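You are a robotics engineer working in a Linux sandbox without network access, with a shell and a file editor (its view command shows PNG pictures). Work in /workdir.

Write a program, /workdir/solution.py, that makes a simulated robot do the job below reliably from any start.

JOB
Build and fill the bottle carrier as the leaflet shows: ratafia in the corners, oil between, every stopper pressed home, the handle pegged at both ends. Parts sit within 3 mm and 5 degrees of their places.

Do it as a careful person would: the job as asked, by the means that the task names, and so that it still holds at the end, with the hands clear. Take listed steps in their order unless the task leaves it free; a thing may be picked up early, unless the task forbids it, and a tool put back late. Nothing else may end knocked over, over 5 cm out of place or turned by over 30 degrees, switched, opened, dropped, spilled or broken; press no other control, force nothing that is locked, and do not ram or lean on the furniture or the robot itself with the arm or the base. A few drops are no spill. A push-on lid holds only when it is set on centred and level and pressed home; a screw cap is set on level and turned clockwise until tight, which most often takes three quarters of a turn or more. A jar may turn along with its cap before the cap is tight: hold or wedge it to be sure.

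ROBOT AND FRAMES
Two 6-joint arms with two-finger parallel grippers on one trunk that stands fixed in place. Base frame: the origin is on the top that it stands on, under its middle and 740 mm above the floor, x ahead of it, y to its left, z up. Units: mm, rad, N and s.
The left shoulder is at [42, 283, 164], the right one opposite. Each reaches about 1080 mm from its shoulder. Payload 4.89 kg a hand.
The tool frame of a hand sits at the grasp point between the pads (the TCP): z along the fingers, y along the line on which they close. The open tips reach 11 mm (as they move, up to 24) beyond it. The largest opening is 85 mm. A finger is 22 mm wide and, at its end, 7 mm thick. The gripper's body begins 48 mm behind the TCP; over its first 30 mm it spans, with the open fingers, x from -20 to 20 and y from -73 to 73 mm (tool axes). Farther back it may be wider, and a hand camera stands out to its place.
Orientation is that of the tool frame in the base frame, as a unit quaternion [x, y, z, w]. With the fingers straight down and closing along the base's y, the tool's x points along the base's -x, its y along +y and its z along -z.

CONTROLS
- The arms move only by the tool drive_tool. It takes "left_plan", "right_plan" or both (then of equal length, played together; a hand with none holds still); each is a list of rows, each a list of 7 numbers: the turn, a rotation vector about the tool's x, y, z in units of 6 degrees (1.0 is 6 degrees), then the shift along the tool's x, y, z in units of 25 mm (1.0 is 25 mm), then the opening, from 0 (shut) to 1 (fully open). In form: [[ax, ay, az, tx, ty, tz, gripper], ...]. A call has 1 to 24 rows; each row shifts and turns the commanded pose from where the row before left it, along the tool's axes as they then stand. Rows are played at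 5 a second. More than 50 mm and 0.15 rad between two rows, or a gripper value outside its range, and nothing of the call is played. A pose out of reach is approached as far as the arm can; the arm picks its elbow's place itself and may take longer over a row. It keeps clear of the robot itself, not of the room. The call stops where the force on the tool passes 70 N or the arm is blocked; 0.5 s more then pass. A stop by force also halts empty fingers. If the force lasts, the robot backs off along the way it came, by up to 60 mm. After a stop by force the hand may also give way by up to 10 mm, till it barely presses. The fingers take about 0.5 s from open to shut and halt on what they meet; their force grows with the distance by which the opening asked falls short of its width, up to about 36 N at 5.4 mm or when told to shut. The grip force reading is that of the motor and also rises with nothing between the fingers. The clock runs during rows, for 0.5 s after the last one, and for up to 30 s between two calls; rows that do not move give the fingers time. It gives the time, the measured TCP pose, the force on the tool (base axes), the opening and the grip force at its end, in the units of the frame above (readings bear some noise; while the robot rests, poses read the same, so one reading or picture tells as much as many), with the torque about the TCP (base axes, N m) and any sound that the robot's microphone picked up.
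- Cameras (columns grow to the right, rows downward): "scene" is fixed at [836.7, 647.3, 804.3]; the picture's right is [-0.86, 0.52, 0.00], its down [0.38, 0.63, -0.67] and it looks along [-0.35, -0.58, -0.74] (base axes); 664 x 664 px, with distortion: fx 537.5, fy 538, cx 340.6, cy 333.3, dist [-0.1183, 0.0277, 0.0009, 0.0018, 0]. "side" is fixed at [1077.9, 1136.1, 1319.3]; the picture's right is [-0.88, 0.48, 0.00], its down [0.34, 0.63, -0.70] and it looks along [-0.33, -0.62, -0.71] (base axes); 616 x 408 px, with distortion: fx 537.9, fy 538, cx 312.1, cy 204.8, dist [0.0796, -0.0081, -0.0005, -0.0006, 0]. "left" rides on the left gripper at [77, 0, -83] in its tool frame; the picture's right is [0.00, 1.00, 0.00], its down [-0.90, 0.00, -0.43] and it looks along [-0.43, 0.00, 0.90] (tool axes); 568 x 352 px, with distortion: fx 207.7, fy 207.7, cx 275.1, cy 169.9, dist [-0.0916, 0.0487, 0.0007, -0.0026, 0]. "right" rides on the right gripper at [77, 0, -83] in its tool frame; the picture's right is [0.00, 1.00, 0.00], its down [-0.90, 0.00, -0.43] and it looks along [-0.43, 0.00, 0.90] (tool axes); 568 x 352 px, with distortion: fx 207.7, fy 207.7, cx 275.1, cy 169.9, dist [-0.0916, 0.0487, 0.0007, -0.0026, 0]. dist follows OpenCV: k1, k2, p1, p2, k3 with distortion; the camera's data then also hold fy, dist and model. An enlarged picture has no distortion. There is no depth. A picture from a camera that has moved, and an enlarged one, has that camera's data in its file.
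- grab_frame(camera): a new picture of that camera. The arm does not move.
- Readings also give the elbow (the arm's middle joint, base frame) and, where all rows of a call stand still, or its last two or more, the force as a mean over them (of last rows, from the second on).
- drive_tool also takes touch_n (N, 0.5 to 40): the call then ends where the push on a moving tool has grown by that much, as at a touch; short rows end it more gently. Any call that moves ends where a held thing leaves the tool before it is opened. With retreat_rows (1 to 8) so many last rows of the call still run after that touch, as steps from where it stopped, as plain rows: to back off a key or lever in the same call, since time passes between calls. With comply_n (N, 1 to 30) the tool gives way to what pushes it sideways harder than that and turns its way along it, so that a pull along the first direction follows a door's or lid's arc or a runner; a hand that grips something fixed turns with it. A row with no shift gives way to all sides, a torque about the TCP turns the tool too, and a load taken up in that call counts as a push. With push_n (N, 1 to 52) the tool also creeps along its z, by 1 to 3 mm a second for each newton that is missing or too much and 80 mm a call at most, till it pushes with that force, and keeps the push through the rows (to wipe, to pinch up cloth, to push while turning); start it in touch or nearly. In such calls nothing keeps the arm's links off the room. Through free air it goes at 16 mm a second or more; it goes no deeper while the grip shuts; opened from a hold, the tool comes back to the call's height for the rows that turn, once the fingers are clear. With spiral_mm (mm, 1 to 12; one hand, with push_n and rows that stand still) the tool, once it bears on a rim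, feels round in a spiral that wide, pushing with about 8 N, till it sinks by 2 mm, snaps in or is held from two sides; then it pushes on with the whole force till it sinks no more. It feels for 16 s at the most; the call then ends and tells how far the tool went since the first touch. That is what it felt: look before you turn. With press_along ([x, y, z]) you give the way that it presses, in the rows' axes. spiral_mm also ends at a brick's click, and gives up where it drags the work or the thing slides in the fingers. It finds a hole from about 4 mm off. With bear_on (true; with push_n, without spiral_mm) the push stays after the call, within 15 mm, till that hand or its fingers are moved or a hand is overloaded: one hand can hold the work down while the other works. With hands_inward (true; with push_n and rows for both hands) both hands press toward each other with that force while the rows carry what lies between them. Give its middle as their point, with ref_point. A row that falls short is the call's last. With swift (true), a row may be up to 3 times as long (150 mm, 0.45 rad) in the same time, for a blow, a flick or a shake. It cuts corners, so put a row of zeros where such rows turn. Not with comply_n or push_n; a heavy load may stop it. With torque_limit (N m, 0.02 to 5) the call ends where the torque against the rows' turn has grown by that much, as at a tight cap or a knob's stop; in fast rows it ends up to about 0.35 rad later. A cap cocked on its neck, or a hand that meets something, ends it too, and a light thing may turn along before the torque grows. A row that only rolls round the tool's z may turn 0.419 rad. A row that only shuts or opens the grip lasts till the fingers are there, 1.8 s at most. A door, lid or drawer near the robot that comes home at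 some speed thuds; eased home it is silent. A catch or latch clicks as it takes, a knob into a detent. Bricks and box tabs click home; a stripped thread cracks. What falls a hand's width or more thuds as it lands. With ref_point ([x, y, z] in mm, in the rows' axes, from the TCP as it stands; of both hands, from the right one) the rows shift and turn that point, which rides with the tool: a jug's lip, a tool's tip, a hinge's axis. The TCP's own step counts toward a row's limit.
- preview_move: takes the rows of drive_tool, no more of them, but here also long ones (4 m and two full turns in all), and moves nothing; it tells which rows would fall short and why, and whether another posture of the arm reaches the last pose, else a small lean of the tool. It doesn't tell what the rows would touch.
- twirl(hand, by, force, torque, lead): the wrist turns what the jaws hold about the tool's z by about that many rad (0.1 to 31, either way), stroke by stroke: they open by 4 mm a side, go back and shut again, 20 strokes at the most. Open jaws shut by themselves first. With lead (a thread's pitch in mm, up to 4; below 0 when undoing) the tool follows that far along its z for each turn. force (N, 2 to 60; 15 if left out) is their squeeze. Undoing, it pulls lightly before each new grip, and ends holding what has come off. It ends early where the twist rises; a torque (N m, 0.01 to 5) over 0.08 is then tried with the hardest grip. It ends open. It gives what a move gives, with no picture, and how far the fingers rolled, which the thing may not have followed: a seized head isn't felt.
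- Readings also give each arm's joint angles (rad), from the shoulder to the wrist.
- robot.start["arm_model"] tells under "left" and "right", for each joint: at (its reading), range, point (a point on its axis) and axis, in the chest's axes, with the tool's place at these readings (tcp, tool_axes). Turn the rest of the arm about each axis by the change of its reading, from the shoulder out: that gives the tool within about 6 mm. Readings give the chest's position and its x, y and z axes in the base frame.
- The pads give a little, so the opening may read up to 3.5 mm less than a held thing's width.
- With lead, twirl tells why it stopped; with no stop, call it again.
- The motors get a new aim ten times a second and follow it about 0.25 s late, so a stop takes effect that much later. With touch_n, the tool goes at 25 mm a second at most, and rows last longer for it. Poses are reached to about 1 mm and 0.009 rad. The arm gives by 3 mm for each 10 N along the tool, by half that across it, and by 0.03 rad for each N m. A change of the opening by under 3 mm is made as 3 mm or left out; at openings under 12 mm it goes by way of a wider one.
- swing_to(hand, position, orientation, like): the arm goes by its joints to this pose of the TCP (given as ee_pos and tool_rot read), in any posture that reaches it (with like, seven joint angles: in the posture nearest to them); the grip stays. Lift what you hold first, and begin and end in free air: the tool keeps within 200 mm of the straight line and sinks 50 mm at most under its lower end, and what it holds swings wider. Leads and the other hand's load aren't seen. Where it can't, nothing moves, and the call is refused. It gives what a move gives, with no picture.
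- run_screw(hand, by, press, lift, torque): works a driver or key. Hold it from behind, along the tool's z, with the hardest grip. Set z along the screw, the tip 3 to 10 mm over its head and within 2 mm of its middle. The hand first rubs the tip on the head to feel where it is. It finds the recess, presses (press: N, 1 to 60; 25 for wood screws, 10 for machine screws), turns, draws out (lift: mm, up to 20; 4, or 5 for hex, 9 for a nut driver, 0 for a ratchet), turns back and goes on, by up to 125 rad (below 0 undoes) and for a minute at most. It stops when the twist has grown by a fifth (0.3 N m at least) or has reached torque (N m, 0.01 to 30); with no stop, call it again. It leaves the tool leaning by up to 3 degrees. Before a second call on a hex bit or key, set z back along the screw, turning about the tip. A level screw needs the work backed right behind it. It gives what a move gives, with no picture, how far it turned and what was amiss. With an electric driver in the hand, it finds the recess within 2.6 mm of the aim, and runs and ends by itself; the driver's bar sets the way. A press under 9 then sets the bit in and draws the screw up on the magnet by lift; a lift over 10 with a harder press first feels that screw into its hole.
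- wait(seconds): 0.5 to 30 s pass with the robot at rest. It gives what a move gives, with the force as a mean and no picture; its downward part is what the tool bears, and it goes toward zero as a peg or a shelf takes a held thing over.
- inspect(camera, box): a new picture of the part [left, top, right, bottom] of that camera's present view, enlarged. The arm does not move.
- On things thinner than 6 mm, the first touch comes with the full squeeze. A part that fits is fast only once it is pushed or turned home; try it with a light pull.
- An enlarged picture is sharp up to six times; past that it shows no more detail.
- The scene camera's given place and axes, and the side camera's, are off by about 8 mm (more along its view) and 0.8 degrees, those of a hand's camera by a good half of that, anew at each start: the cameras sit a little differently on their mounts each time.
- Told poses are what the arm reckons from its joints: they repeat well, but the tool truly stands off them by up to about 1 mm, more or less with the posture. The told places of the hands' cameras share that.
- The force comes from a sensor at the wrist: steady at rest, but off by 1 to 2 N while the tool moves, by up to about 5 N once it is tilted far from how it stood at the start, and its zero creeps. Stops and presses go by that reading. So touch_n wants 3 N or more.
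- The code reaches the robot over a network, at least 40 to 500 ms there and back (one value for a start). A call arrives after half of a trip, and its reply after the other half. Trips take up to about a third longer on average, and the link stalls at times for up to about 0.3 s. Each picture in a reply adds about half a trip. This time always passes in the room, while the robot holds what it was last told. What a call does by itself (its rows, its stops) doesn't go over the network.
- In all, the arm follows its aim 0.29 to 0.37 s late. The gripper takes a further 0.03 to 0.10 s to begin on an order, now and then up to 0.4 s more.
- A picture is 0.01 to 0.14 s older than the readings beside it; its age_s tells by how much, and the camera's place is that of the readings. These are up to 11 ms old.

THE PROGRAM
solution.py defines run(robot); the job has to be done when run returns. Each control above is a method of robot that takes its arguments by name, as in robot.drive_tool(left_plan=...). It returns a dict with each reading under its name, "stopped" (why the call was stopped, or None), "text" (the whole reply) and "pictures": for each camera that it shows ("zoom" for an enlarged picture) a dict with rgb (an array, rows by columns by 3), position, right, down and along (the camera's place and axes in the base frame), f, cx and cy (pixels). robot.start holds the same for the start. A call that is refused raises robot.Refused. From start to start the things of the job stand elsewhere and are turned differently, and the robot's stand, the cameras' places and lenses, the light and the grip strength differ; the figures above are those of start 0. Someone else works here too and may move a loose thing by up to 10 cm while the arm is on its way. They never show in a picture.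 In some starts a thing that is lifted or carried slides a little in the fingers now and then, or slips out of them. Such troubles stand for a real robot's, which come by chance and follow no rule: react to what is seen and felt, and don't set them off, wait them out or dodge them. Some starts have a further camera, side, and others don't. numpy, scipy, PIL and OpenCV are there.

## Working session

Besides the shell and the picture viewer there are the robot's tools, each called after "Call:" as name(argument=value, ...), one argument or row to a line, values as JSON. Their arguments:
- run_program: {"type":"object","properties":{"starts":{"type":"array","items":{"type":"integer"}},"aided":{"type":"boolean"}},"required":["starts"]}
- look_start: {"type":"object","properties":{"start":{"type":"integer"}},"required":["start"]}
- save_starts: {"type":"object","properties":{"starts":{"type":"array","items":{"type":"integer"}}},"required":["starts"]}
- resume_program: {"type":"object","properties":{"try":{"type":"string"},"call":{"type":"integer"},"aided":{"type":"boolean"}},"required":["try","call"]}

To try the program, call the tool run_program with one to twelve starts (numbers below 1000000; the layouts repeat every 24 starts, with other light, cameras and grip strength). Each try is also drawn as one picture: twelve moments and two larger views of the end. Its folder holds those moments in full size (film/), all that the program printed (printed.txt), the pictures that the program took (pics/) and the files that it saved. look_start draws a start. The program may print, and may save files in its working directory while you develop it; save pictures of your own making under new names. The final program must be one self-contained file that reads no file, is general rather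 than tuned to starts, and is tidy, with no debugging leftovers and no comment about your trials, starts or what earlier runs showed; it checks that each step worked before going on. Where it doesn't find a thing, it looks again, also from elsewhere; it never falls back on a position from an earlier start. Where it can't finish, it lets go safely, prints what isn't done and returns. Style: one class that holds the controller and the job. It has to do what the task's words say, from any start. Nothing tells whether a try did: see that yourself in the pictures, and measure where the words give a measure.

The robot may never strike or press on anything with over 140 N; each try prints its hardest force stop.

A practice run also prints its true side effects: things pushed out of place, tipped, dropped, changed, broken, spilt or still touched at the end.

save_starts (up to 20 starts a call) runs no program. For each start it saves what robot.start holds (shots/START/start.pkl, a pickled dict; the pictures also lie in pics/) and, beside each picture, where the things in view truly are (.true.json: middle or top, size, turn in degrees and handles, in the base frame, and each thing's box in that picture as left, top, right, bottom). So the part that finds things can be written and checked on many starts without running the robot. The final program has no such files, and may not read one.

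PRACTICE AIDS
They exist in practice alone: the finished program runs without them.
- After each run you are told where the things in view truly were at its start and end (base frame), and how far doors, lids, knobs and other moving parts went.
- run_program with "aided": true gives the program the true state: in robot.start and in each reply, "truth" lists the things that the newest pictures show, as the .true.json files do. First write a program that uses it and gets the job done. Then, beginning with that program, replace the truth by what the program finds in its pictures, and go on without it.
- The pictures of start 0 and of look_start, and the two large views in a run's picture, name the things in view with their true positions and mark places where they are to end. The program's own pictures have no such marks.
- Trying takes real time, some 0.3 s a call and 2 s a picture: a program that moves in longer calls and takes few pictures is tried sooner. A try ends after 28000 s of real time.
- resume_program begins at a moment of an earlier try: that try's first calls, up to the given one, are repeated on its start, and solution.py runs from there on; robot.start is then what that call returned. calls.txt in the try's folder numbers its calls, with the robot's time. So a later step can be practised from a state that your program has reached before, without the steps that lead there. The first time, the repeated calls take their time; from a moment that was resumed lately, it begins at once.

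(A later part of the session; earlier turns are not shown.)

View /workdir/runs/054_start179/film.png

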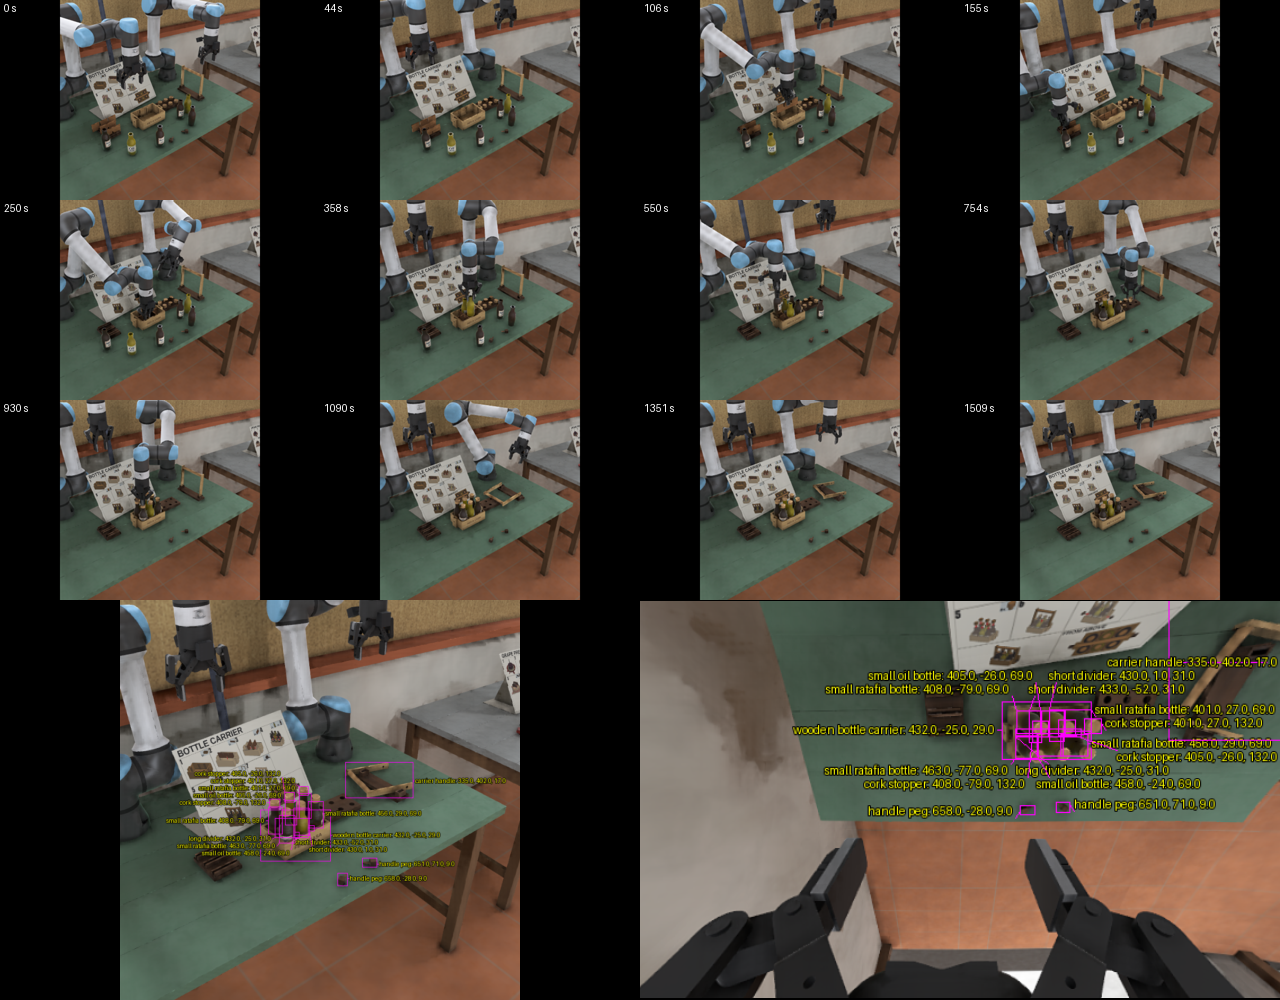

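```bash
cd /workdir && wc -l dev/p[1-7]_*.py && cat /tmp/sim_syn.txt | tail -50 && cat dev/p2_*.py
```

```text
   228 dev/p1_geom.py
   306 dev/p2_parts.py
   165 dev/p3_vision.py
   284 dev/p4_search.py
   398 dev/p5_core.py
   675 dev/p6_job.py
  2056 total
24 ok least 10 rows 2745 cpu 70 ['moved peg 0mm -90deg']
25 ok least 2 rows 2682 cpu 71 ['moved peg 40mm -60deg']
26 ok least 8 rows 2728 cpu 74 ['moved carrier 0mm 20deg', 'moved peg 20mm -30deg']
27 ok least 3 rows 2391 cpu 78 []
29 ok least 4 rows 2625 cpu 77 ['moved carrier 0mm 10deg']
28 ok least 2 rows 2813 cpu 96 ['moved carrier 72mm -10deg', 'moved peg 20mm 0deg', 'moved peg 0mm 30deg']
31 FAIL no clear way for the left hand in fill/put_board/approach/travel seat 2 least -23 rows 570 cpu 17 ['VIEWS 6', 'moved carrier 40mm 0deg', 'ARMHIT right -23 in go/<genexpr> q0.15/-0.68/0.1 bottle h284 a-23 c99']
30 ok least 6 rows 2742 cpu 76 ['moved carrier 0mm 40deg', 'moved peg 20mm -30deg']
32 ok least 13 rows 2592 cpu 68 ['moved peg 20mm 30deg']
33 ok least 9 rows 2675 cpu 73 ['moved peg 0mm 60deg']
34 ok least 5 rows 2551 cpu 78 ['moved carrier 82mm 30deg']
35 ok least 8 rows 2561 cpu 83 ['moved peg 0mm -30deg']
36 ok least 8 rows 2532 cpu 84 []
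37 ok least 5 rows 2564 cpu 97 []
39 FAIL no clear way for the right hand in fill/take_for/pick/pick/travel seat 0 least 23 rows 209 cpu 8 ['VIEWS 6', 'moved carrier 28mm 0deg']
38 ok least 9 rows 2638 cpu 87 ['moved peg 0mm -60deg']
40 ok least 8 rows 2583 cpu 98 ['moved peg 20mm 30deg']
41 ok least 1 rows 2921 cpu 108 ['moved carrier 0mm 30deg', 'GUARD left in move/press_cork q0.81/0.48/1.7 walls h463 a1 c99; rival -4', 'moved peg 45mm 60deg', 'moved peg 0mm -30deg']
42 ok least 10 rows 2734 cpu 92 ['moved carrier 0mm 10deg', 'moved peg 45mm -0deg']
43 ok least 4 rows 2577 cpu 91 ['moved peg 100mm -60deg']
44 ok least 5 rows 2629 cpu 96 ['moved peg 0mm -60deg', 'moved peg 60mm 30deg']
45 FAIL no handle was found within reach in fill/take_for/bring_to_hand seat 15 least 4 rows 2299 cpu 100 ['moved carrier 60mm 10deg']
47 FAIL no clear way for the left hand in fill/put_bottle/approach/travel seat 5 least -14 rows 950 cpu 32 ['VIEWS 6', 'moved carrier 40mm -0deg', 'ARMHIT right -14 in go/<genexpr> q0.16/-0.68/0.1 bottle h283 a-14 c99']
46 ok least 9 rows 2781 cpu 81 ['moved peg 40mm -60deg', 'moved peg 28mm 30deg']
48 FAIL no bottle was found within reach in fill/take_for/bring_to_hand seat 4 least 3 rows 1011 cpu 99 ['moved carrier 20mm 10deg', 'moved bottle 57mm 0deg']
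# ---------------------------------------------------------------- the parts
# Each part's origin is under its middle; a peg's is in the middle of its head.

SIDES = (1, -1)
RIM, FLOOR, CELL = 58.0, 6.0, 53.0
SOCKET_FACE, SOCKET_FLOOR, HOLE_HEIGHT = 99.7, 12.0, 36.0
BOTTLE_HEIGHT, CORK_HEIGHT, SHANK = 125.0, 29.0, 14.0
HANDLE_HEIGHT, BAR_HEIGHT, BAR_RADIUS = 175.0, 163.0, 9.0
PIN_TIP = 30.0
UPRIGHT, ALONG_X = np.eye(4), turn(Y * np.pi / 2)

BRIGHT = (1.0, 0.0, 0.0)
REDDER = (0.7, -1.0, 0.0)


def shape(blocks, edges, tone=None):
    """Tone is the mix of red, green and blue in which the part stands out from what is behind it."""
    return Bag(blocks=blocks, edges=edges, tone=tone, skin=skin(blocks, 12))


def boxy(blocks, pitch, tone=None):
    return shape(blocks, edges_of(blocks, pitch), tone)


def carrier_shape():
    blocks = [block(-85, 85, -58.5, 58.5, 0, FLOOR)]
    for s in SIDES:
        blocks += [block(-85, 85, s * 50.5, s * 58.5, 0, RIM), block(s * 77, s * 85, -50.5, 50.5, 0, RIM),
                   block(s * 93.6, s * SOCKET_FACE, -18.4, 18.4, 0, RIM)]
        blocks += [block(s * 85, s * 93.6, t * 11.4, t * 18.4, 0, RIM) for t in SIDES]
    edges = edges_of(blocks, 2.5)
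    return shape(blocks, edges[edges[:, 2] > 10], BRIGHT)


def divider_shape(half_length, slots, slots_up):
    cuts = [-half_length] + [x + s * 2.9 for x in slots for s in (-1, 1)] + [half_length]
    whole, cut = ((0, 25), (25, 50)) if slots_up else ((25, 50), (0, 25))
    blocks = [block(-half_length, half_length, -2.5, 2.5, *whole)]
    return boxy(blocks + [block(a, b, -2.5, 2.5, *cut) for a, b in zip(cuts[::2], cuts[1::2])], 1.5)


def bottle_shape():
    profile = [(0, 0), (20, 0), (22.1, 2.5), (21.9, 70), (20.6, 78), (16.5, 87), (12.2, 94), (11, 99),
               (11, 117), (12.5, 118.5), (12.5, 124.3), (11.8, 125), (0, 125)]
    edges = np.vstack([lathe(profile, 3), moved(shift(z=123.9), ring(8.35))])
    return shape([drum(22, 0, 74), drum(18, 74, 90), drum(12.5, 90, BOTTLE_HEIGHT)], edges)


def cork_shape():
    profile = [(0, 0), (7.4, 0), (8.3, 4), (8.3, SHANK), (13.5, SHANK), (13.5, 27.5), (12.05, CORK_HEIGHT), (0, CORK_HEIGHT)]
    return shape([drum(8.3, 0, SHANK), drum(13.5, SHANK, 27.5)], lathe(profile, 2, sharp=(5, 6)))


def handle_shape():
    legs = [block(s * 85.3, s * 93.3, -11, 11, 0, HANDLE_HEIGHT) for s in SIDES]
    bar = shift(z=BAR_HEIGHT) @ ALONG_X
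    edges = np.vstack([edges_of(legs, 2.5), moved(bar, lathe([(BAR_RADIUS, -83), (BAR_RADIUS, 83)], 4))])
    return shape(legs + placed(bar, [drum(BAR_RADIUS, -85.3, 85.3)]), edges)


def peg_shape():
    """The head is a cube with bevelled edges; the pin points along x."""
    rows = [moved(ALONG_X, lathe([(3.5, 9.5), (3.5, PIN_TIP - 3), (2, PIN_TIP), (0, PIN_TIP)], 1, facets=32))]
    faces = [s * axis for axis in (X, Y, Z) for s in SIDES]
    for face, next_face in ((a, b) for a in faces for b in faces if a @ b == 0):
        middle, along = face * 9 + next_face * 7.5, np.cross(face, next_face) * 7.5
        rows.append(ridge(middle - along, middle + along, face, unit(face + next_face), 1, False))
    return shape([block(-9, 9, -9, 9, -9, 9)] + placed(ALONG_X, [drum(3.5, 9, PIN_TIP)]), np.vstack(rows))


def leaflet_shape():
    """The origin is in the middle of the sheet's foot; it faces along x."""
    slope, sheet = turn(Y * -30 * DEG), [block(-6, 0, -210, 210, 0, 302)]
    prop = placed(shift(x=-178) @ turn(Y * 17.4 * DEG), [block(-1, 1, -120, 120, 0, 200)])
    return shape(placed(slope, sheet) + prop + [block(-200, -5, -210, 210, 0, 8)], moved(slope, edges_of(sheet, 5)), BRIGHT)


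SHAPES = {
    "carrier": carrier_shape(),
    "long divider": divider_shape(76.6, (-CELL / 2, CELL / 2), True),
    "short divider": divider_shape(50.1, (0,), False),
    "bottle": bottle_shape(),
    "cork": cork_shape(),
    "handle": handle_shape(),
    "peg": peg_shape(),
    "leaflet": leaflet_shape(),
    "rack": boxy([block(-46, 46, -23, 23, 0, 12), block(-41, 41, -10, 10, 12, 24)], 3),
    "tray": boxy([block(-24, 24, -24, 24, 0, 18)], 3),
    "stand": boxy([block(-105, 105, -32, 32, 0, 12)] + [block(s * 79, s * 100, -17, 17, 12, 30) for s in SIDES], 3),
}


MOUTH = Bag(blocks=[], tone=None, edges=np.vstack([moved(shift(z=BOTTLE_HEIGHT - 0.9), ring(8.4)),
                                                   moved(shift(z=BOTTLE_HEIGHT), ring(12.1))]))

# A peg's hole, about the place of the peg.
HOLE = Bag(blocks=[], tone=None, edges=moved(shift(x=9) @ inv(ALONG_X), ring(3.85)))


def seats():
    """The places in the carrier, in the leaflet's order."""
    cells = [(x, y) for x in (0, CELL, -CELL) for y in (CELL / 2, -CELL / 2)]
    places = [("long divider", flat(0, 0, 0, FLOOR))]
    places += [("short divider", flat(s * CELL / 2, 0, np.pi / 2, FLOOR)) for s in SIDES]
    places += [("bottle", flat(x, y, 0, FLOOR)) for x, y in cells]
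    places += [("cork", flat(x, y, 0, FLOOR + BOTTLE_HEIGHT - SHANK)) for x, y in cells]
    places += [("handle", flat(0, 0, 0, SOCKET_FLOOR))]
    places += [("peg", flat(s * (SOCKET_FACE + 9), 0, np.pi * (s > 0), HOLE_HEIGHT)) for s in SIDES]
    return [Bag(kind=kind, pose=pose, oil=kind == "bottle" and pose[0, 3] == 0, part=None, pressed=False)
            for kind, pose in places]


def handling(grasps, hover, lookout, entry, turns, loose, held):
    """How a part is taken and put.

    hover: the height of the last look before it is taken; lookout and entry: where it is held, off its
    place, for a look at the carrier and before it goes in; turns: in how many turns about z it fits
    there; loose and held: how far (mm, degrees) it may be from where it is expected, on the table and
    in the fingers.
    """
    scale = np.array([1, 1, 1, DEG, DEG, DEG])
    return Bag(grasps=grasps, hover=hover, lookout=lookout, entry=entry, loose=loose * scale, held=held * scale,
               turns=[turn(Z * 2 * np.pi * k / turns) for k in range(turns)])


def pinches(points, headings, thick, opening, leans=(0,), rolls=(0,), depth=0.0, floor=-np.inf, flaw=0.0, lying=UPRIGHT):
    """Grasps that put the tips of the shut fingers that deep beyond one of the points; angles in degrees.

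    Leaning fingers are raised until their lower corners are above the floor. The flaw counts against a grasp.
    All is given for the part at the pose lying.
    """
    return [Bag(pose=inv(lying) @ hand_pose((x, y, max(z, floor + 11 * abs(np.sin(lean * DEG)))), heading * DEG)
                @ turn(X * roll * DEG) @ turn(Y * -lean * DEG) @ shift(z=depth - tip_reach(thick)),
                thick=thick, opening=opening, flaw=flaw)
            for x, y, z in points for roll in rolls for lean in leans for heading in headings]


# ---------------------------------------------------------------- the robot

POST = [drum(54, 0, 50), drum(32, 50, 100), block(-115, 64, -30, 30, 82, 118)] + placed(
    shift(z=110) @ turn(Y * -15 * DEG), [block(-32, 32, -32, 32, 0, 700)])


def walls(table_front, window_behind):
    """The window wall with its sill and the side wall. The robot has the window in its back, or across the table."""
    blocks = [block(-500, -218, -900, 900, 0, 1200), block(-300, -117, -900, 900, 0, 300),
              block(-300, -107, -900, 900, 245, 305), block(-400, 900, -1100, -860, 0, 1200)]
    return placed(shift(np.clip(table_front - 703, -48, 0)) if window_behind else flat(618, 0, np.pi), blocks)


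def tip_reach(width):
    """How far the fingertips stand beyond the TCP."""
    return 24.3 - 57.15 + np.sqrt(57.15 ** 2 - (width / 2 - 6.5) ** 2)


def hand_blocks(width):
    h, t = width / 2, tip_reach(width)
    blocks = [block(-20, 20, -min(78, 63 + width / 5), min(78, 63 + width / 5), -97, min(-48, t - 72)),
              drum(38, -142, -97), block(-57, -30, -25, 25, -126, -80)]
    for s in SIDES:
        blocks += [block(-11, 11, s * h, s * (h + 7), t - 38, t),
                   block(-12.5, 12.5, s * (h + 7), s * (h + 12.5), t - 40, t - 7),
                   block(-15, 15, s * h, s * (h + 34), t - 56, t - 39),
                   block(-19.5, 19.5, s * h * 0.6, s * min(78, h + 44), t - 72, t - 56)]
    return blocks


CAMERA_BODY = [block(38, 98, -19, 19, -126, -81)]


def pad_shape():
    """The edges of the open pads, as their hand's camera sees them."""
    rows = []
    for s in SIDES:
        inner, outer = s * 42.75, s * 49.45
        rows += [ridge((x, y, -22), (x, y, 6), n1, n2, 0.8)
                 for x, y, n1, n2 in ((-11, inner, -s * Y, -X), (11, inner, -s * Y, X), (11, outer, X, s * Y))]
        rows += [ridge((11, s * 43.8, z), (11, s * 47.6, z), X, Z * np.sign(z), 0.25) for z in (7.95, -26.4)]
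        rows.append(ridge((-7, inner, 11.1), (7, inner, 11.1), -s * Y, Z, 0.4))
    return Bag(blocks=[], edges=np.vstack(rows), tone=None)


PADS = pad_shape()


def arm_spheres(model):
    """Spheres round an arm's links at the model's joint readings: link, middle and radius."""
    p, axis = np.array(model["point"], float), np.array(model["axis"], float)
    aside, tool_z = unit(p[1] - p[0]), np.array(model["tool_axes"][2], float)
    elbow, wrist = p[3] + aside * 131, p[6] - tool_z * 100
    up = unit(elbow - p[1])
    bulge, heel = p[1] + aside * 22 + up * 53, p[1] - up * 43 + np.cross(axis[1], up) * 41
    links = [(0, p[0] - Z * 120, p[0] + Z * 20, 66), (0, p[0], p[1] + aside * 20, 62), (1, bulge, bulge, 65),
             (1, heel - aside * 29, heel + aside * 29, 25), (1, p[1], elbow, 53),
             (3, elbow + aside * 10, p[3], 58), (3, p[3], p[4], 65), (4, p[4] - aside * 20, p[5], 48),
             (4, p[5] - unit(wrist - p[5]) * 20, wrist, 48), (5, wrist - tool_z * 20, p[6], 44)]
    rows = [np.r_[link, a + (b - a) * t, radius] for link, a, b, radius in links
            for t in np.linspace(0, 1, int(np.linalg.norm(b - a) / 30) + 2)]
    return np.array(rows)


HAND_SPHERES = np.array([[0, 0, -110, 48], [70, 0, -100, 36], [0, 45, -65, 38], [0, -45, -65, 38],
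                         [0, 30, -10, 32], [0, -30, -10, 32]], float)


def link_poses(arm, angles):
    """How each link has moved from where the model has it."""
    poses, pose = [], np.eye(4)
    for point, axis, angle in zip(arm.points, arm.axes, angles - arm.at):
        joint = turn(axis * angle)
        joint[:3, 3] = point - joint[:3, :3] @ point
        pose = pose @ joint
        poses.append(pose)
    return np.array(poses)


def follow(arm, angles, goal, unwind=False):
    """The joint angles near the given ones that put the tool at the goal, or None."""
    for _ in range(30 if unwind else 8):
        poses = link_poses(arm, angles)
        tool = poses[-1] @ arm.tool
        error = np.r_[goal[:3, 3] - tool[:3, 3], 200 * cv2.Rodrigues(goal[:3, :3] @ tool[:3, :3].T)[0].ravel()]
        if np.linalg.norm(error) < 1.0:
            angles = np.r_[angles[:-1], wrap(angles[-1])] if unwind else angles
            inside = (angles >= arm.range[:, 0] + 0.05) & (angles <= arm.range[:, 1] - 0.05)
            return angles if np.all(inside | ~arm.axes.any(axis=1)) else None
        axes = (poses[:, :3, :3] @ arm.axes[..., None])[..., 0]
        points = (poses[:, :3, :3] @ arm.points[..., None])[..., 0] + poses[:, :3, 3]
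        slope = np.c_[np.cross(axes, tool[:3, 3] - points), 200 * axes].T
        step = slope.T @ np.linalg.solve(slope @ slope.T + 25 * np.eye(6), error)
        angles = angles + step / max(1.0, abs(step[:-1]).max() / 0.4)
    return None


def line(start, goal, pace=45.0, swing=0.13, laps=0, ease=False):
    """Poses on the straight way to the goal, one for each row; laps picks the way round."""
    spin = wrap(heading_of(goal) - heading_of(start)) + 2 * np.pi * laps
    rest = step_of(inv(start) @ turn(Z * -spin) @ goal)[3:]
    way = goal[:3, 3] - start[:3, 3]
    count = max(1, int(np.ceil(max(np.linalg.norm(way) / pace, (abs(spin) + np.linalg.norm(rest)) / swing))))
    speeds = np.r_[0.25, 0.6, np.ones(count - 1), 0.5, 0.15] if ease else np.ones(count)
    poses = []
    for t in np.cumsum(speeds) / speeds.sum():
        pose = turn(Z * spin * t) @ start @ turn(rest * t)
        pose[:3, 3] = start[:3, 3] + way * t
        poses.append(pose)
    return poses


def board_pinches(places, flaw=0.0):
    return (pinches([(x, 0, 27) for x in places], BOTH_WAYS, 5, 22, flaw=flaw)
            + pinches([(x, 0, 33) for x in places], BOTH_WAYS, 5, 22, (15, -15, 28, -28, 40, -40), flaw=flaw))


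BOTH_WAYS = (0, 180)
HANDLING = {
    "carrier": handling(pinches([(0, s * 54.5, 36) for s in SIDES], BOTH_WAYS, 8, 26), 150, None, None, 1,
                        (8, 8, 0, 0, 0, 4), (6, 2, 6, 3, 3, 2)),
    "long divider": handling(board_pinches([0]) + board_pinches((49, -49), 25), 90, Z * 74, Z * 74, 2,
                             (8, 8, 0, 2, 0, 5), (9, 0.7, 9, 0, 8, 0.7)),
    "short divider": handling(board_pinches((24, -24)), 70, Z * 74, Z * 74, 2,
                              (8, 8, 0, 2, 0, 5), (9, 0.7, 9, 0, 8, 0.7)),
    "bottle": handling(pinches([(0, 0, 121)], range(0, 360, 30), 25, 42, (0, 22, -25, -45), depth=21), 70, Z * 143, Z * 143, 12,
                       (8, 8, 0, 0, 0, 0), (6, 0.7, 8, 1, 6, 0)),
    "cork": handling(pinches([(0, 0, 16.5)], range(0, 360, 20), 27, 38, (0, 22, -22, -40), floor=14), 70, Z * 50, Z * 50, 12,
                     (8, 8, 0, 0, 0, 0), (5, 0.7, 4, 0, 6, 0)),
    "handle": handling(pinches([(0, 0, BAR_HEIGHT)], BOTH_WAYS, 18, 50, (0, 18, -18, 33, -33), (0, 22, -22, 42, -42), 15), 90,
                       Z * 150, Z * 68, 2, (12, 12, 0, 7, 0, 5), (9, 0.7, 6, 6, 5, 1)),
    "peg": handling(pinches([(-4, 0, -3)], [0], 18, 32, [24]), 60, X * -50 + Z * 130, X * -36, 1,
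                    (8, 8, 0, 0, 0, 25), (0, 0.7, 5, 0, 10, 2)),
}


def fallen_board_pinches(place):
    """Across a divider that lies flat, or on the faces of one that stands on its head."""
    flat_ways = [shift(0, s * 25, 2.5) @ turn(X * s * np.pi / 2) for s in SIDES]
    across = [grasp for lying in flat_ways for grasp in
              pinches([(0, 0, 0)], BOTH_WAYS, 50, 64, (32, -32, -45, -56), floor=0.3, lying=lying)]
    return across + pinches([(s * place, 0, 18) for s in SIDES], BOTH_WAYS, 5, 22, (135, -135))


def shifting(grasps, *rests):
    """Grasps that serve to move a part, though not to put it in, and the ways in which it may be laid down."""
    return Bag(grasps=grasps, rests=rests)


SHIFTING = {
    "long divider": shifting(fallen_board_pinches(49), ALONG_X, inv(ALONG_X)),
    "short divider": shifting(fallen_board_pinches(24), ALONG_X, inv(ALONG_X)),
    "bottle": shifting(HANDLING["bottle"].grasps + pinches([(0, 0, 56)], [0], 44, 62, (-45, -33, -57, -85), depth=10, flaw=20)
                       + pinches([(0, 0, 56)], [180], 44, 62, (45, 33, 85), depth=10, flaw=20), UPRIGHT, inv(ALONG_X)),
    "cork": shifting(pinches([(0, 0, 21.5)], range(0, 360, 60), 27, 38, (55, -55, 90, -90, 148, -148), depth=1),
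                     UPRIGHT, ALONG_X, inv(ALONG_X)),
    "handle": shifting(HANDLING["handle"].grasps
                       + pinches([(s * 89.3, 0, 105) for s in SIDES], (90, 270), 8, 26, (38, -38, 52, -52), depth=3, flaw=30),
                       UPRIGHT),
    "peg": shifting(pinches([(0, 0, -3)], BOTH_WAYS, 18, 32, (0, 20, -20, 35, -35, -50), floor=-7.5)
                    + pinches([(10.5, 0, -4)], (90, 270), 39, 51, (0, 20, -20, 33, -33, -45), floor=-7.5), UPRIGHT),
}


def way_out(part, tool):
    """The direction in which the fingers leave a part at that pose: up, but between the pads if it lies askew."""
    return unit(Z - tool[:3, 1] * tool[2, 1]) if askew(part) else Z
```

```bash
cd /workdir && cat dev/p6_*.py | head -420
```

```text
    # ------------------------------------------------------------ finding the things

    def scan(self, spots_and_headings, pad_views=None):
        """Wide pictures from high above the table, by each empty hand in turn on its own side."""
        views = []
        for hand, side in zip(HANDS, SIDES):
            if self.load[hand]:
                continue
            self.make_way(hand)
            for x, y, heading in spots_and_headings:
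                if self.go(hand, hand_pose([x, side * y, HIGH], side * heading * DEG), OPEN):
                    views.append(self.snap(hand, WIDE_BOX))
                    if pad_views is not None and y > 200:
                        pad_views.append(self.snap(hand, PADS_BOX))
            self.park(hand)
        return views

    def calibrate_cameras(self, views, pad_views):
        """Finds how each camera really sits on its hand."""
        own = lambda some, hand: [view for view in some if view.hand == hand]
        for view in pad_views:
            view.blockers = []
        for hand in HANDS:
            for view in own(pad_views, hand):
                view.pose = CAMERA
            self.mount[hand] = inv(fit(PADS, np.eye(4), own(pad_views, hand), [13, 13, 13, 0, 0, 0]).pose) @ CAMERA
        for view in views + pad_views:
            view.pose = view.tool @ self.mount[view.hand]
        for carrier, _ in spots("carrier", views, TABLE, table_top(views), POST, 2):
            mounts = {hand: calibrate(self.mount[hand], own(pad_views, hand), own(views, hand), carrier) for hand in HANDS}
            if all(mount is not None for mount in mounts.values()):
                self.mount = mounts
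                return True
        return False

    def take_stock(self, views, least):
        """Renews the list of things from wide pictures, given the least merit of a find; returns whether all are there."""
        self.table = table_top(views) if self.table is None else self.table
        bases = [b for arm in self.arms.values() for b in placed(flat(*arm.points[0][:2]), [drum(85, 0, 100)])]
        for kind, merit in (("leaflet", 0.15), ("carrier", 0.2)):
            for pose in find(kind, views, TABLE, self.table, POST + bases, 1, merit):
                if not self.all_of(kind):
                    self.things.append(Bag(kind=kind, pose=pose, where="fixed"))
                for thing in self.all_of(kind, "fixed"):
                    change = yaw_of(pose) - yaw_of(thing.pose)
                    self.place(thing, pose @ turn(Z * (wrap(change, SIGNS[kind].period) - change)))
            for view in views:
                view.blockers += self.blocks_of("leaflet")
        if not self.all_of("leaflet") or not self.all_of("carrier"):
            return False
        self.carrier = self.all_of("carrier")[0]
        self.walls = walls(self.table[..., 0].max(), abs(yaw_of(self.all_of("leaflet")[0].pose)) < np.pi / 2)
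        old = [t for t in self.things if t.where == "table"]
        self.things = [t for t in self.things if t.where != "table"]
        for kind in LOOSE:
            known = self.obstacles(skip=self.all_of(HOLDERS.get(kind))) + bases
            poses = find(kind, views, TABLE, self.table, known, self.missing(kind), least) if self.missing(kind) else []
            self.enlist(kind, poses, [t for t in old if t.kind == kind and not askew(t.pose)], views)
        return not any(map(self.missing, LOOSE))

    def missing(self, kind):
        return sum(seat.kind == kind for seat in self.seats) - len(self.all_of(kind))

    def enlist(self, kind, poses, old, views):
        """Lists the parts found upright at the poses, and old ones that may be hidden.

        Where one of the kind has fallen, only those are believed that still stand in their old places.
        """
        if kind in self.upset:
            self.things += [t for t in old if any(apart(t.pose, pose) < 4 for pose in poses)]
            return
        for pose in poses:
            self.things.append(Bag(kind=kind, pose=pose, where="table", oil=kind == "bottle" and holds_oil(views, pose)))
            if kind in HOLDERS and all(apart(pose, holder.pose) > 10 for holder in self.all_of(HOLDERS[kind])):
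                self.things.append(Bag(kind=HOLDERS[kind], pose=flat(*pose[:2, 3], yaw_of(pose)), where="fixed"))
        unseen = [t for t in old if all(apart(t.pose, pose) > 15 for pose in poses)]
        self.things += unseen[:self.missing(kind)]

    def look_round(self, points, border):
        """Close pictures of the points, with a border, from all the sides that a free hand gets to."""
        middle, views = points.mean(axis=0), []
        for hand in sorted(HANDS, key=lambda h: np.linalg.norm(self.arms[h].points[0] - middle)):
            if len(views) < 3 and not self.load[hand]:
                self.make_way(hand)
                gauge = self.present_gauge(hand)
                for heading in np.arange(-150, 180, 60) * DEG:
                    poses = (self.facing(hand, middle, 340, heading, lean * DEG) for lean in (24, 12, 0))
                    if any(self.room(gauge, [pose]) > 15 and self.go(hand, pose, OPEN) for pose in poses):
                        views.append(self.look(hand, points, border))
                self.park(hand)
        return views

    def hunt(self, kind, views):
        """Looks closely at whatever has the colour of a missing part, which may lie anyhow."""
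        known = lambda: self.obstacles(skip=self.all_of(HOLDERS.get(kind)))
        for cloud in clouds(kind, views, self.table, known())[:self.missing(kind) + 3]:
            if self.missing(kind) and np.median(distance_to(known(), cloud)) > 3:
                close = self.look_round(cloud, 25 + np.ptp(SHAPES[kind].skin, axis=0).max() / 2)
                result = trace(kind, close, self.table, known(), cloud) if len(close) > 1 else None
                if result and result.share > 0.68 and result.merit > 0.35:
                    self.things.append(Bag(kind=kind, pose=result.pose, where="table", oil=kind == "bottle" and holds_oil(close, result.pose)))
                    self.upset |= HOLDERS.keys() & {kind}
        if self.missing(kind):
            self.upset.discard(kind)

    def survey(self):
        """Looks the whole table over, and again from other places if something is missing."""
        first = self.carrier is None
        pad_views = [] if first else None
        views = self.scan([(430, 265, h) for h in (120, 0, -120)] + [(440, 130, h) for h in (-179, -60, 60)], pad_views)
        calibrated = not first or self.calibrate_cameras(views, pad_views)
        if calibrated and not self.upset and self.take_stock(views, 0.2):
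            return
        x = 330 if self.carrier is None else np.clip(self.carrier.pose[0, 3] + 70, 270, 540)
        views += self.scan([(x, 110, h) for h in (90, -30, -150)] + [(x, 260, h) for h in (-170, -50, 70)])
        if calibrated or self.calibrate_cameras(views, pad_views):
            self.take_stock(views, 0.11 if first else 0.2)
        if self.carrier is None:
            raise Trouble("the carrier or the leaflet was not found")
        for kind in LOOSE:
            if self.missing(kind):
                self.hunt(kind, views)

    def place(self, thing, pose):
        """Notes a thing's new pose; what sits in the carrier goes with it."""
        for inside in self.things if thing is self.carrier else ():
            if inside.where == "carrier":
                inside.pose = pose @ inv(thing.pose) @ inside.pose
        thing.pose = pose

    def in_the_way(self, thing):
        """The blocks that may hide a thing."""
        held = [b for hand in HANDS if self.load[hand] and self.load[hand] is not thing
                for b in placed(self.tool(hand) @ self.load[hand].grip, SHAPES[self.load[hand].kind].blocks)]
        return self.obstacles(skip=[thing]) + held

    def measure(self, hand, thing):
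        """Fits a thing to a close picture; it must be about where it was expected, and lie the same way up."""
        part, span, lying = SHAPES[thing.kind], HANDLING[thing.kind].loose, UPRIGHT
        view = self.look(hand, apply(thing.pose, part.skin), 12)
        if askew(thing.pose):
            span, lying = np.array([6, 6, 0, 0, 0, 5 * DEG]), shift(*-apply(thing.pose, part.skin.mean(axis=0))) @ thing.pose
        for play in (0, 1.5):
            result = fit(reframed(part, lying), thing.pose @ inv(lying), [view], span + np.eye(6)[2] * play,
                         blockers=self.in_the_way(thing))
            if result.share > {"bottle": 0.35, "carrier": 0.45}.get(thing.kind, 0.55) and result.count >= 20:
                pose = result.pose @ lying
                return self.place(thing, shift(z=(thing.pose - pose)[2, 3]) @ pose)
        self.lose(thing)
        raise Trouble(f"the {thing.kind} is not where it should be")

    def measure_grip(self, hand, views):
        """Fits the held part to pictures; that it has slid in the fingers is believed only on good evidence."""
        thing, tool = self.load[hand], self.tool(hand)
        across = thing.grip[1, :3] * np.copysign(1, thing.grip[1, 1])
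        square = turn(unit(np.cross(Y, across)) * np.arccos(min(across[1], 1)))
        part, span = reframed(SHAPES[thing.kind], inv(square)), HANDLING[thing.kind].held
        pinch = apply(inv(thing.grip @ square), [0, 0, tip_reach(self.width(hand)) - 10])
        best = None
        for wider in (0.3, 1, 2.5):
            if wider <= 1 or best.share < 0.55:
                result = fit(part, tool @ thing.grip @ square, views, span * [wider, 1, wider, 1, wider, 1], pinch,
                             self.obstacles(), 2500 * max(wider, 1) ** 2)
                best = result if best is None or result.share > best.share + 0.08 else best
        if best.share < 0.45 or best.count < 20:
            raise Trouble(f"the {thing.kind} was not seen in the fingers")
        thing.grip = inv(tool) @ best.pose @ inv(square)

    # ------------------------------------------------------------ taking

    def planning_gauge(self, hand, width, skip, carried=NOTHING, wanted=()):
        """A gauge for work that is done with the other hand parked."""
        return self.gauge(hand, width, self.obstacles(skip), carried, self.rival(hand, self.home(self.other(hand))), wanted)

    def ease_of(self, gauge, pose, way):
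        """How good a pose is, with the straight way from it: ample room first, then a natural posture."""
        if pose[2, 2] > -np.cos(62 * DEG) or gauge.lowest(pose) < 0:
            return -np.inf
        poses = [shift(*way * t) @ pose for t in (0, 0.25, 0.6, 1)]
        room = self.room(gauge, poses, 1.0)
        if room <= 1.0 or any(unlike(at, bar) < 45 for at in poses for bar in self.barred[gauge.hand]):
            return -np.inf
        base, wrist = abs(self.posture(gauge.hand, pose)[[0, -1]])
        return 10 * min(room, 14) ** 0.5 - 1.5 * wrist - 8 * base - 40 * max(wrist - 2.75, 0) - 14 * tilt_of(pose)

    def holds(self, things, hands, grasps=None, pose=None):
        """The ways to take one of the things, where it is or at the pose; the easiest first."""
        found = []
        for thing, hand in ((thing, hand) for thing in things for hand in hands):
            place, ways = thing.pose if pose is None else pose, grasps or HANDLING[thing.kind].grasps
            gauges = {opening: self.planning_gauge(hand, opening, [thing], wanted=placed(place, SHAPES[thing.kind].blocks))
                      for opening in {grasp.opening for grasp in ways}}
            for grasp in ways:
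                gauge, at = gauges[grasp.opening], place @ grasp.pose
                way = way_out(place, at) * LIFT
                found.append(Bag(ease=self.ease_of(gauge, at, way) - grasp.flaw, hand=hand, thing=thing, grasp=grasp,
                                 grip=inv(grasp.pose), gauge=gauge, lifted=shift(*way) @ at))
        return sorted((hold for hold in found if hold.ease > -np.inf), key=lambda hold: -hold.ease)

    def can_fetch(self, hold):
        return self.route(hold.gauge, self.home(hold.hand), hold.lifted) is not None

    def can_bring(self, hold, *stops):
        """Whether the hand has a way along the stops with the thing in it."""
        gauge = self.planning_gauge(hold.hand, hold.grasp.thick, [hold.thing], apply(hold.grip, SHAPES[hold.thing.kind].skin))
        return all(self.route(gauge, a, b) for a, b in zip((hold.lifted,) + stops, stops) if not np.allclose(a, b))

    def best_target(self, hold, seat):
        """The ease of the best way round in which a held part is brought into its seat, and that place."""
        way, pose = HANDLING[seat.kind], self.carrier.pose @ seat.pose
        skip = [hold.thing, self.bottle_under(seat) if seat.kind == "cork" else None]
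        gauge = self.planning_gauge(hold.hand, hold.grasp.thick + 8, skip)
        options = [(self.ease_of(gauge, pose @ spin @ inv(hold.grip), pose[:3, :3] @ way.entry), spin) for spin in way.turns]
        for ease, spin in sorted(options, key=lambda option: -option[0])[:3]:
            stops = [pose @ shift(*off) @ spin @ inv(hold.grip) for off in (way.lookout, way.entry)]
            if ease > -np.inf and self.can_bring(hold, *stops):
                return ease, seat.pose @ spin
        return -np.inf, None

    def bottle_under(self, seat):
        return next(s.part for s in self.seats if s.kind == "bottle" and apart(s.pose, seat.pose) < 1)

    def suiting(self, seat):
        return [thing for thing in self.all_of(seat.kind, "table") if thing.oil == seat.oil]

    def choose(self, seat, things, pose=None):
        """The hold on one of the things that serves a seat best, or None."""
        def serves(hold):
            hold.ease += self.best_target(hold, seat)[0]
            return hold.ease > -np.inf and self.can_fetch(hold)

        holds = filter(serves, self.holds(things, HANDS, pose=pose))
        return max(islice(holds, 3), key=lambda hold: hold.ease, default=None)

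    def pick(self, hold):
        """Looks at a thing once more, takes it and lifts it clear."""
        hand, thing, grasp = hold.hand, hold.thing, hold.grasp
        self.make_way(hand)
        if self.jaws[hand] != grasp.opening:
            self.set_jaws(hand, grasp.opening)
        higher = [shift(z=(HANDLING[thing.kind].hover - LIFT) * share) @ hold.lifted for share in (1, 0.5)]
        if not any(self.room(hold.gauge, [hold.lifted, pose]) > 4 and self.go(hand, pose) for pose in higher):
            self.travel(hand, hold.lifted)
        self.measure(hand, thing)
        self.grab(hand, thing, grasp)
        self.move(hand, shift(*way_out(thing.pose, self.aim[hand]) * LIFT) @ self.aim[hand], pace=12)

    def grab(self, hand, thing, grasp):
        """Lowers the open fingers round a thing and shuts them."""
        goal = thing.pose @ grasp.pose
        way = way_out(thing.pose, goal) * 32
        self.move(hand, shift(*way) @ goal)
        self.settle(hand, shift(*way) @ goal, 0.8)
        if self.feel(hand, -way, 6, 5):
            raise Trouble(f"the fingers met something on the way to the {thing.kind}")
        self.settle(hand, goal, 0.8)
        grip = inv(self.tool(hand)) @ thing.pose
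        self.set_jaws(hand, 0)
        if not -4.2 < self.width(hand) - grasp.thick < 2.5:
            self.set_jaws(hand, grasp.opening)
            raise Trouble(f"the fingers did not close on the {thing.kind}")
        thing.grasp, thing.grip = grasp, shift(y=-(grip @ grasp.pose)[1, 3]) @ grip
        thing.where, self.load[hand] = "hand", thing

    def let_go(self, hand, where, width, back):
        """Opens the fingers and draws them back."""
        thing, self.load[hand] = self.load[hand], None
        thing.where = where
        self.place(thing, self.tool(hand) @ thing.grip)
        self.set_jaws(hand, width)
        self.move(hand, shift(*back) @ self.aim[hand], pace=15)

    # ------------------------------------------------------------ making room

    def free_places(self, thing, yaws, margin, rests=(UPRIGHT,)):
        """Poses on the bare table, the nearest to the thing's own first."""
        blocks, points = self.obstacles([thing]), SHAPES[thing.kind].skin
        points = points[::len(points) // 400 + 1]
        arm = np.linalg.norm(points[:, :2], axis=1).max()
        steps = [(x, y, yaw, rest) for x in range(-260, 261, 20) for y in range(-260, 261, 20) for yaw in yaws for rest in rests]
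        for x, y, yaw, rest in sorted(steps, key=lambda step: np.hypot(*step[:2]) + arm * abs(step[2])):
            pose = flat(thing.pose[0, 3] + x, thing.pose[1, 3] + y, yaw_of(thing.pose) + yaw, -apply(rest, points)[:, 2].min()) @ rest
            if within(self.table, pose[:2, 3]) > arm + 10 and np.linalg.norm(pose[:2, 3]) > 170:
                near = [b for b in blocks if apart(b[0], pose) < arm + margin + np.linalg.norm(b[1])]
                if distance_to(near + POST, apply(pose, points)).min() > margin:
                    yield pose

    def set_down(self, hand, pose):
        """Puts what the hand holds on the table, or back into its holder."""
        thing = self.load[hand]
        goal = shift(z=LIFT) @ pose @ inv(thing.grip)
        self.travel(hand, goal)
        self.settle(hand, goal)
        if not self.feel(hand, -Z * (LIFT + 15), 4, 3):
            raise Trouble(f"the {thing.kind} did not come down on anything")
        if thing.kind in HOLDERS and not askew(pose) and pose[2, 3] > 3 and (goal - self.tool(hand))[2, 3] < LIFT - 5:
            self.spiral(hand, -Z)
        self.let_go(hand, "fixed" if thing is self.carrier else "table", thing.grasp.opening, Z * LIFT)
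        self.place(thing, shift(*(thing.pose - pose)[:2, 3]) @ pose)
        self.rise(hand, HANDLING[thing.kind].hover - LIFT)
        self.measure(hand, thing)

    def put_back(self):
        """Empties the hands: each part goes back to where it was taken from."""
        for hand in HANDS:
            if self.load[hand]:
                self.set_down(hand, self.load[hand].pose)

    def relocate(self, thing, grasps, places, suits):
        """Moves a thing to the first place that suits and that a hand can take it to; returns whether there was one."""
        self.put_back()
        holds = list(islice(filter(self.can_fetch, self.holds([thing], HANDS, grasps)), 8))
        for pose in places if holds else ():
            able = (hold for hold in holds if self.ease_of(hold.gauge, pose @ hold.grasp.pose, Z * LIFT) > -np.inf)
            first = next(able, None)
            for hold in [first, *able] if first and suits(pose) else ():
                if self.can_bring(hold, shift(z=LIFT) @ pose @ hold.grasp.pose):
                    self.pick(hold)
                    self.set_down(hold.hand, pose)
                    return True
        return False

    def imagine(self, test, carrier, filled):
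        """What a test gives with the carrier at that pose, so many seats filled, and of the loose parts only the pegs left."""
        present = self.things
        self.things = [t for t in present if t is not self.carrier and (t.where == "fixed" or t.kind == "peg")]
        self.things.append(Bag(kind="carrier", pose=carrier, where="fixed"))
        self.things += [Bag(kind=s.kind, pose=carrier @ s.pose, where="carrier") for s in self.seats[:filled]]
        result, self.things = test(), present
        return result

    def can_take(self, peg):
        return any(hold.ease > 8 and self.can_fetch(hold) for hold in self.holds([peg], HANDS, SHIFTING["peg"].grasps))

    def make_room(self):
        """Moves the empty carrier if the hands could not get at its two ends once it is full, or at a peg beside it."""
        way = HANDLING["peg"]
        grip = inv(way.grasps[0].pose)
        tall, low = POST + self.walls + self.blocks_of("leaflet"), self.blocks_of("rack", "tray", "stand") + POST
        gauges = [(self.gauge(hand, 30, tall, rival=self.rival(hand, self.home(self.other(hand)))),
                   self.gauge(hand, 30, low, apply(grip, SHAPES["peg"].skin))) for hand in HANDS]

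        def open_end(place, margin):
            poses = [place @ shift(*off) @ inv(grip) for off in (0 * X, way.entry, (way.entry + way.lookout) / 2, way.lookout)]
            return any(self.room(wide, poses, margin) > margin and self.room(near, poses[:2]) > 3
                       and abs(self.posture(wide.hand, poses[0])[-1]) < 2.9 for wide, near in gauges)

        def will_do(carrier, margin):
            return (all(open_end(carrier @ seat.pose, margin) for seat in self.seats[-2:])
                    and self.imagine(lambda: all(map(self.can_take, pegs)), carrier, 0))

        for pegs in (self.all_of("peg"), []):
            if will_do(self.carrier.pose, 5):
                return
            for margin in (14, 7, 3):
                places = self.free_places(self.carrier, np.arange(-90, 91, 10) * DEG, max(margin - 1, 6))
                if self.relocate(self.carrier, None, places, lambda pose: will_do(pose, margin)):
                    return
        raise Trouble("there is no room to work at the carrier's ends")

    def lay_ready(self, thing, seat):
        """Moves a part to where a hand can take it for its seat; returns whether that could be done."""
        def handy(pose):
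            return any(hold.ease > 12 for hold in self.holds([thing], HANDS, pose=pose)) and self.choose(seat, [thing], pose)

        def handy_at_the_end(pose):
            return self.imagine(lambda: handy(pose), self.carrier.pose, -2)

        way = SHIFTING[thing.kind]
        rests = way.rests if askew(thing.pose) else way.rests[:1]
        places = islice(self.free_places(thing, np.arange(-180, 180, 30) * DEG, 25, rests), 2500 * len(rests))
        self.upset |= HOLDERS.keys() & {thing.kind}
        return self.relocate(thing, way.grasps, places, handy_at_the_end if thing.kind == "peg" else handy)

    def free_pegs(self):
        """Moves the pegs that no hand could get at once the carrier is full."""
        for peg, seat in zip(self.all_of("peg", "table"), self.seats[-2:]):
            if not self.imagine(lambda: self.can_take(peg), self.carrier.pose, -2):
                self.lay_ready(peg, seat)

    def bring_to_hand(self, seat):
        """Moves a part that no hand can take as it lies, or a bottle that stands in its way."""
        if any(self.lay_ready(thing, seat) for thing in self.suiting(seat)):
            return
        for thing in self.suiting(seat):
            for bottle in sorted(self.all_of("bottle", "table"), key=lambda b: apart(b.pose, thing.pose)):
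                places, far = self.free_places(bottle, [0], 40), lambda pose: apart(pose, thing.pose) > 170
                if 0 < apart(bottle.pose, thing.pose) < 150 and self.relocate(bottle, None, places, far):
                    return
        raise Trouble(f"no {seat.kind} was found within reach")

    # ------------------------------------------------------------ putting

    def watch(self, hand, points, normal, later):
        """Takes the free hand to where its camera sees the points best, facing along the normal.

        It stays clear of the working hand's later poses. Returns whether there was such a place.
        """
        free = self.other(hand)
        rival = [np.concatenate(column) for column in zip(*(self.rival(free, pose) for pose in [self.aim[hand]] + later))]
        gauge = self.gauge(free, OPEN, self.obstacles(), rival=rival)
        blocks = self.obstacles(skip=[self.carrier]) + placed(self.tool(hand), hand_blocks(self.width(hand)) + CAMERA_BODY)
        options = []
        for heading in np.arange(-180, 180, 15) * DEG:
            for lean, distance in ((30, 340), (15, 340), (0, 340), (30, 450), (12, 450), (-5, 450)):
                pose = self.facing(free, points.mean(axis=0), distance, heading, lean * DEG)
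                if self.room(gauge, [pose]) > 15:
                    seen = 1 - hidden((pose @ self.mount[free])[:3, 3], points, blocks).mean()
                    square = min(abs(np.cos(heading) * normal[0] + np.sin(heading) * normal[1]), 0.8)
                    effort = abs(self.posture(free, pose) - self.angles(free)).sum()
                    options.append((3 * seen + 2 * square + lean * DEG - distance / 500 - 0.06 * effort, pose))
        return any(self.go(free, pose, OPEN) for _, pose in sorted(options, key=lambda option: -option[0])[:6])

    def uncover(self, hand, points, blocks, most, stride):
        """Shifts a hand along its heading if the blocks that ride on it hide more than that share of the points."""
        ahead = turn(Z * heading_of(self.aim[hand]))[:3, 0]
        poses = [shift(*ahead * step * stride) @ self.aim[hand] for step in (0, -1, -2, 1, -3, 2, 3)]
        covered = [hidden(self.mount[hand][:3, 3], apply(inv(pose), points), blocks).mean() for pose in poses]
        for k in np.argsort(np.maximum(covered, most - 0.15), kind="stable") if covered[0] > most else ():
            if k == 0 or self.go(hand, poses[k]):
```

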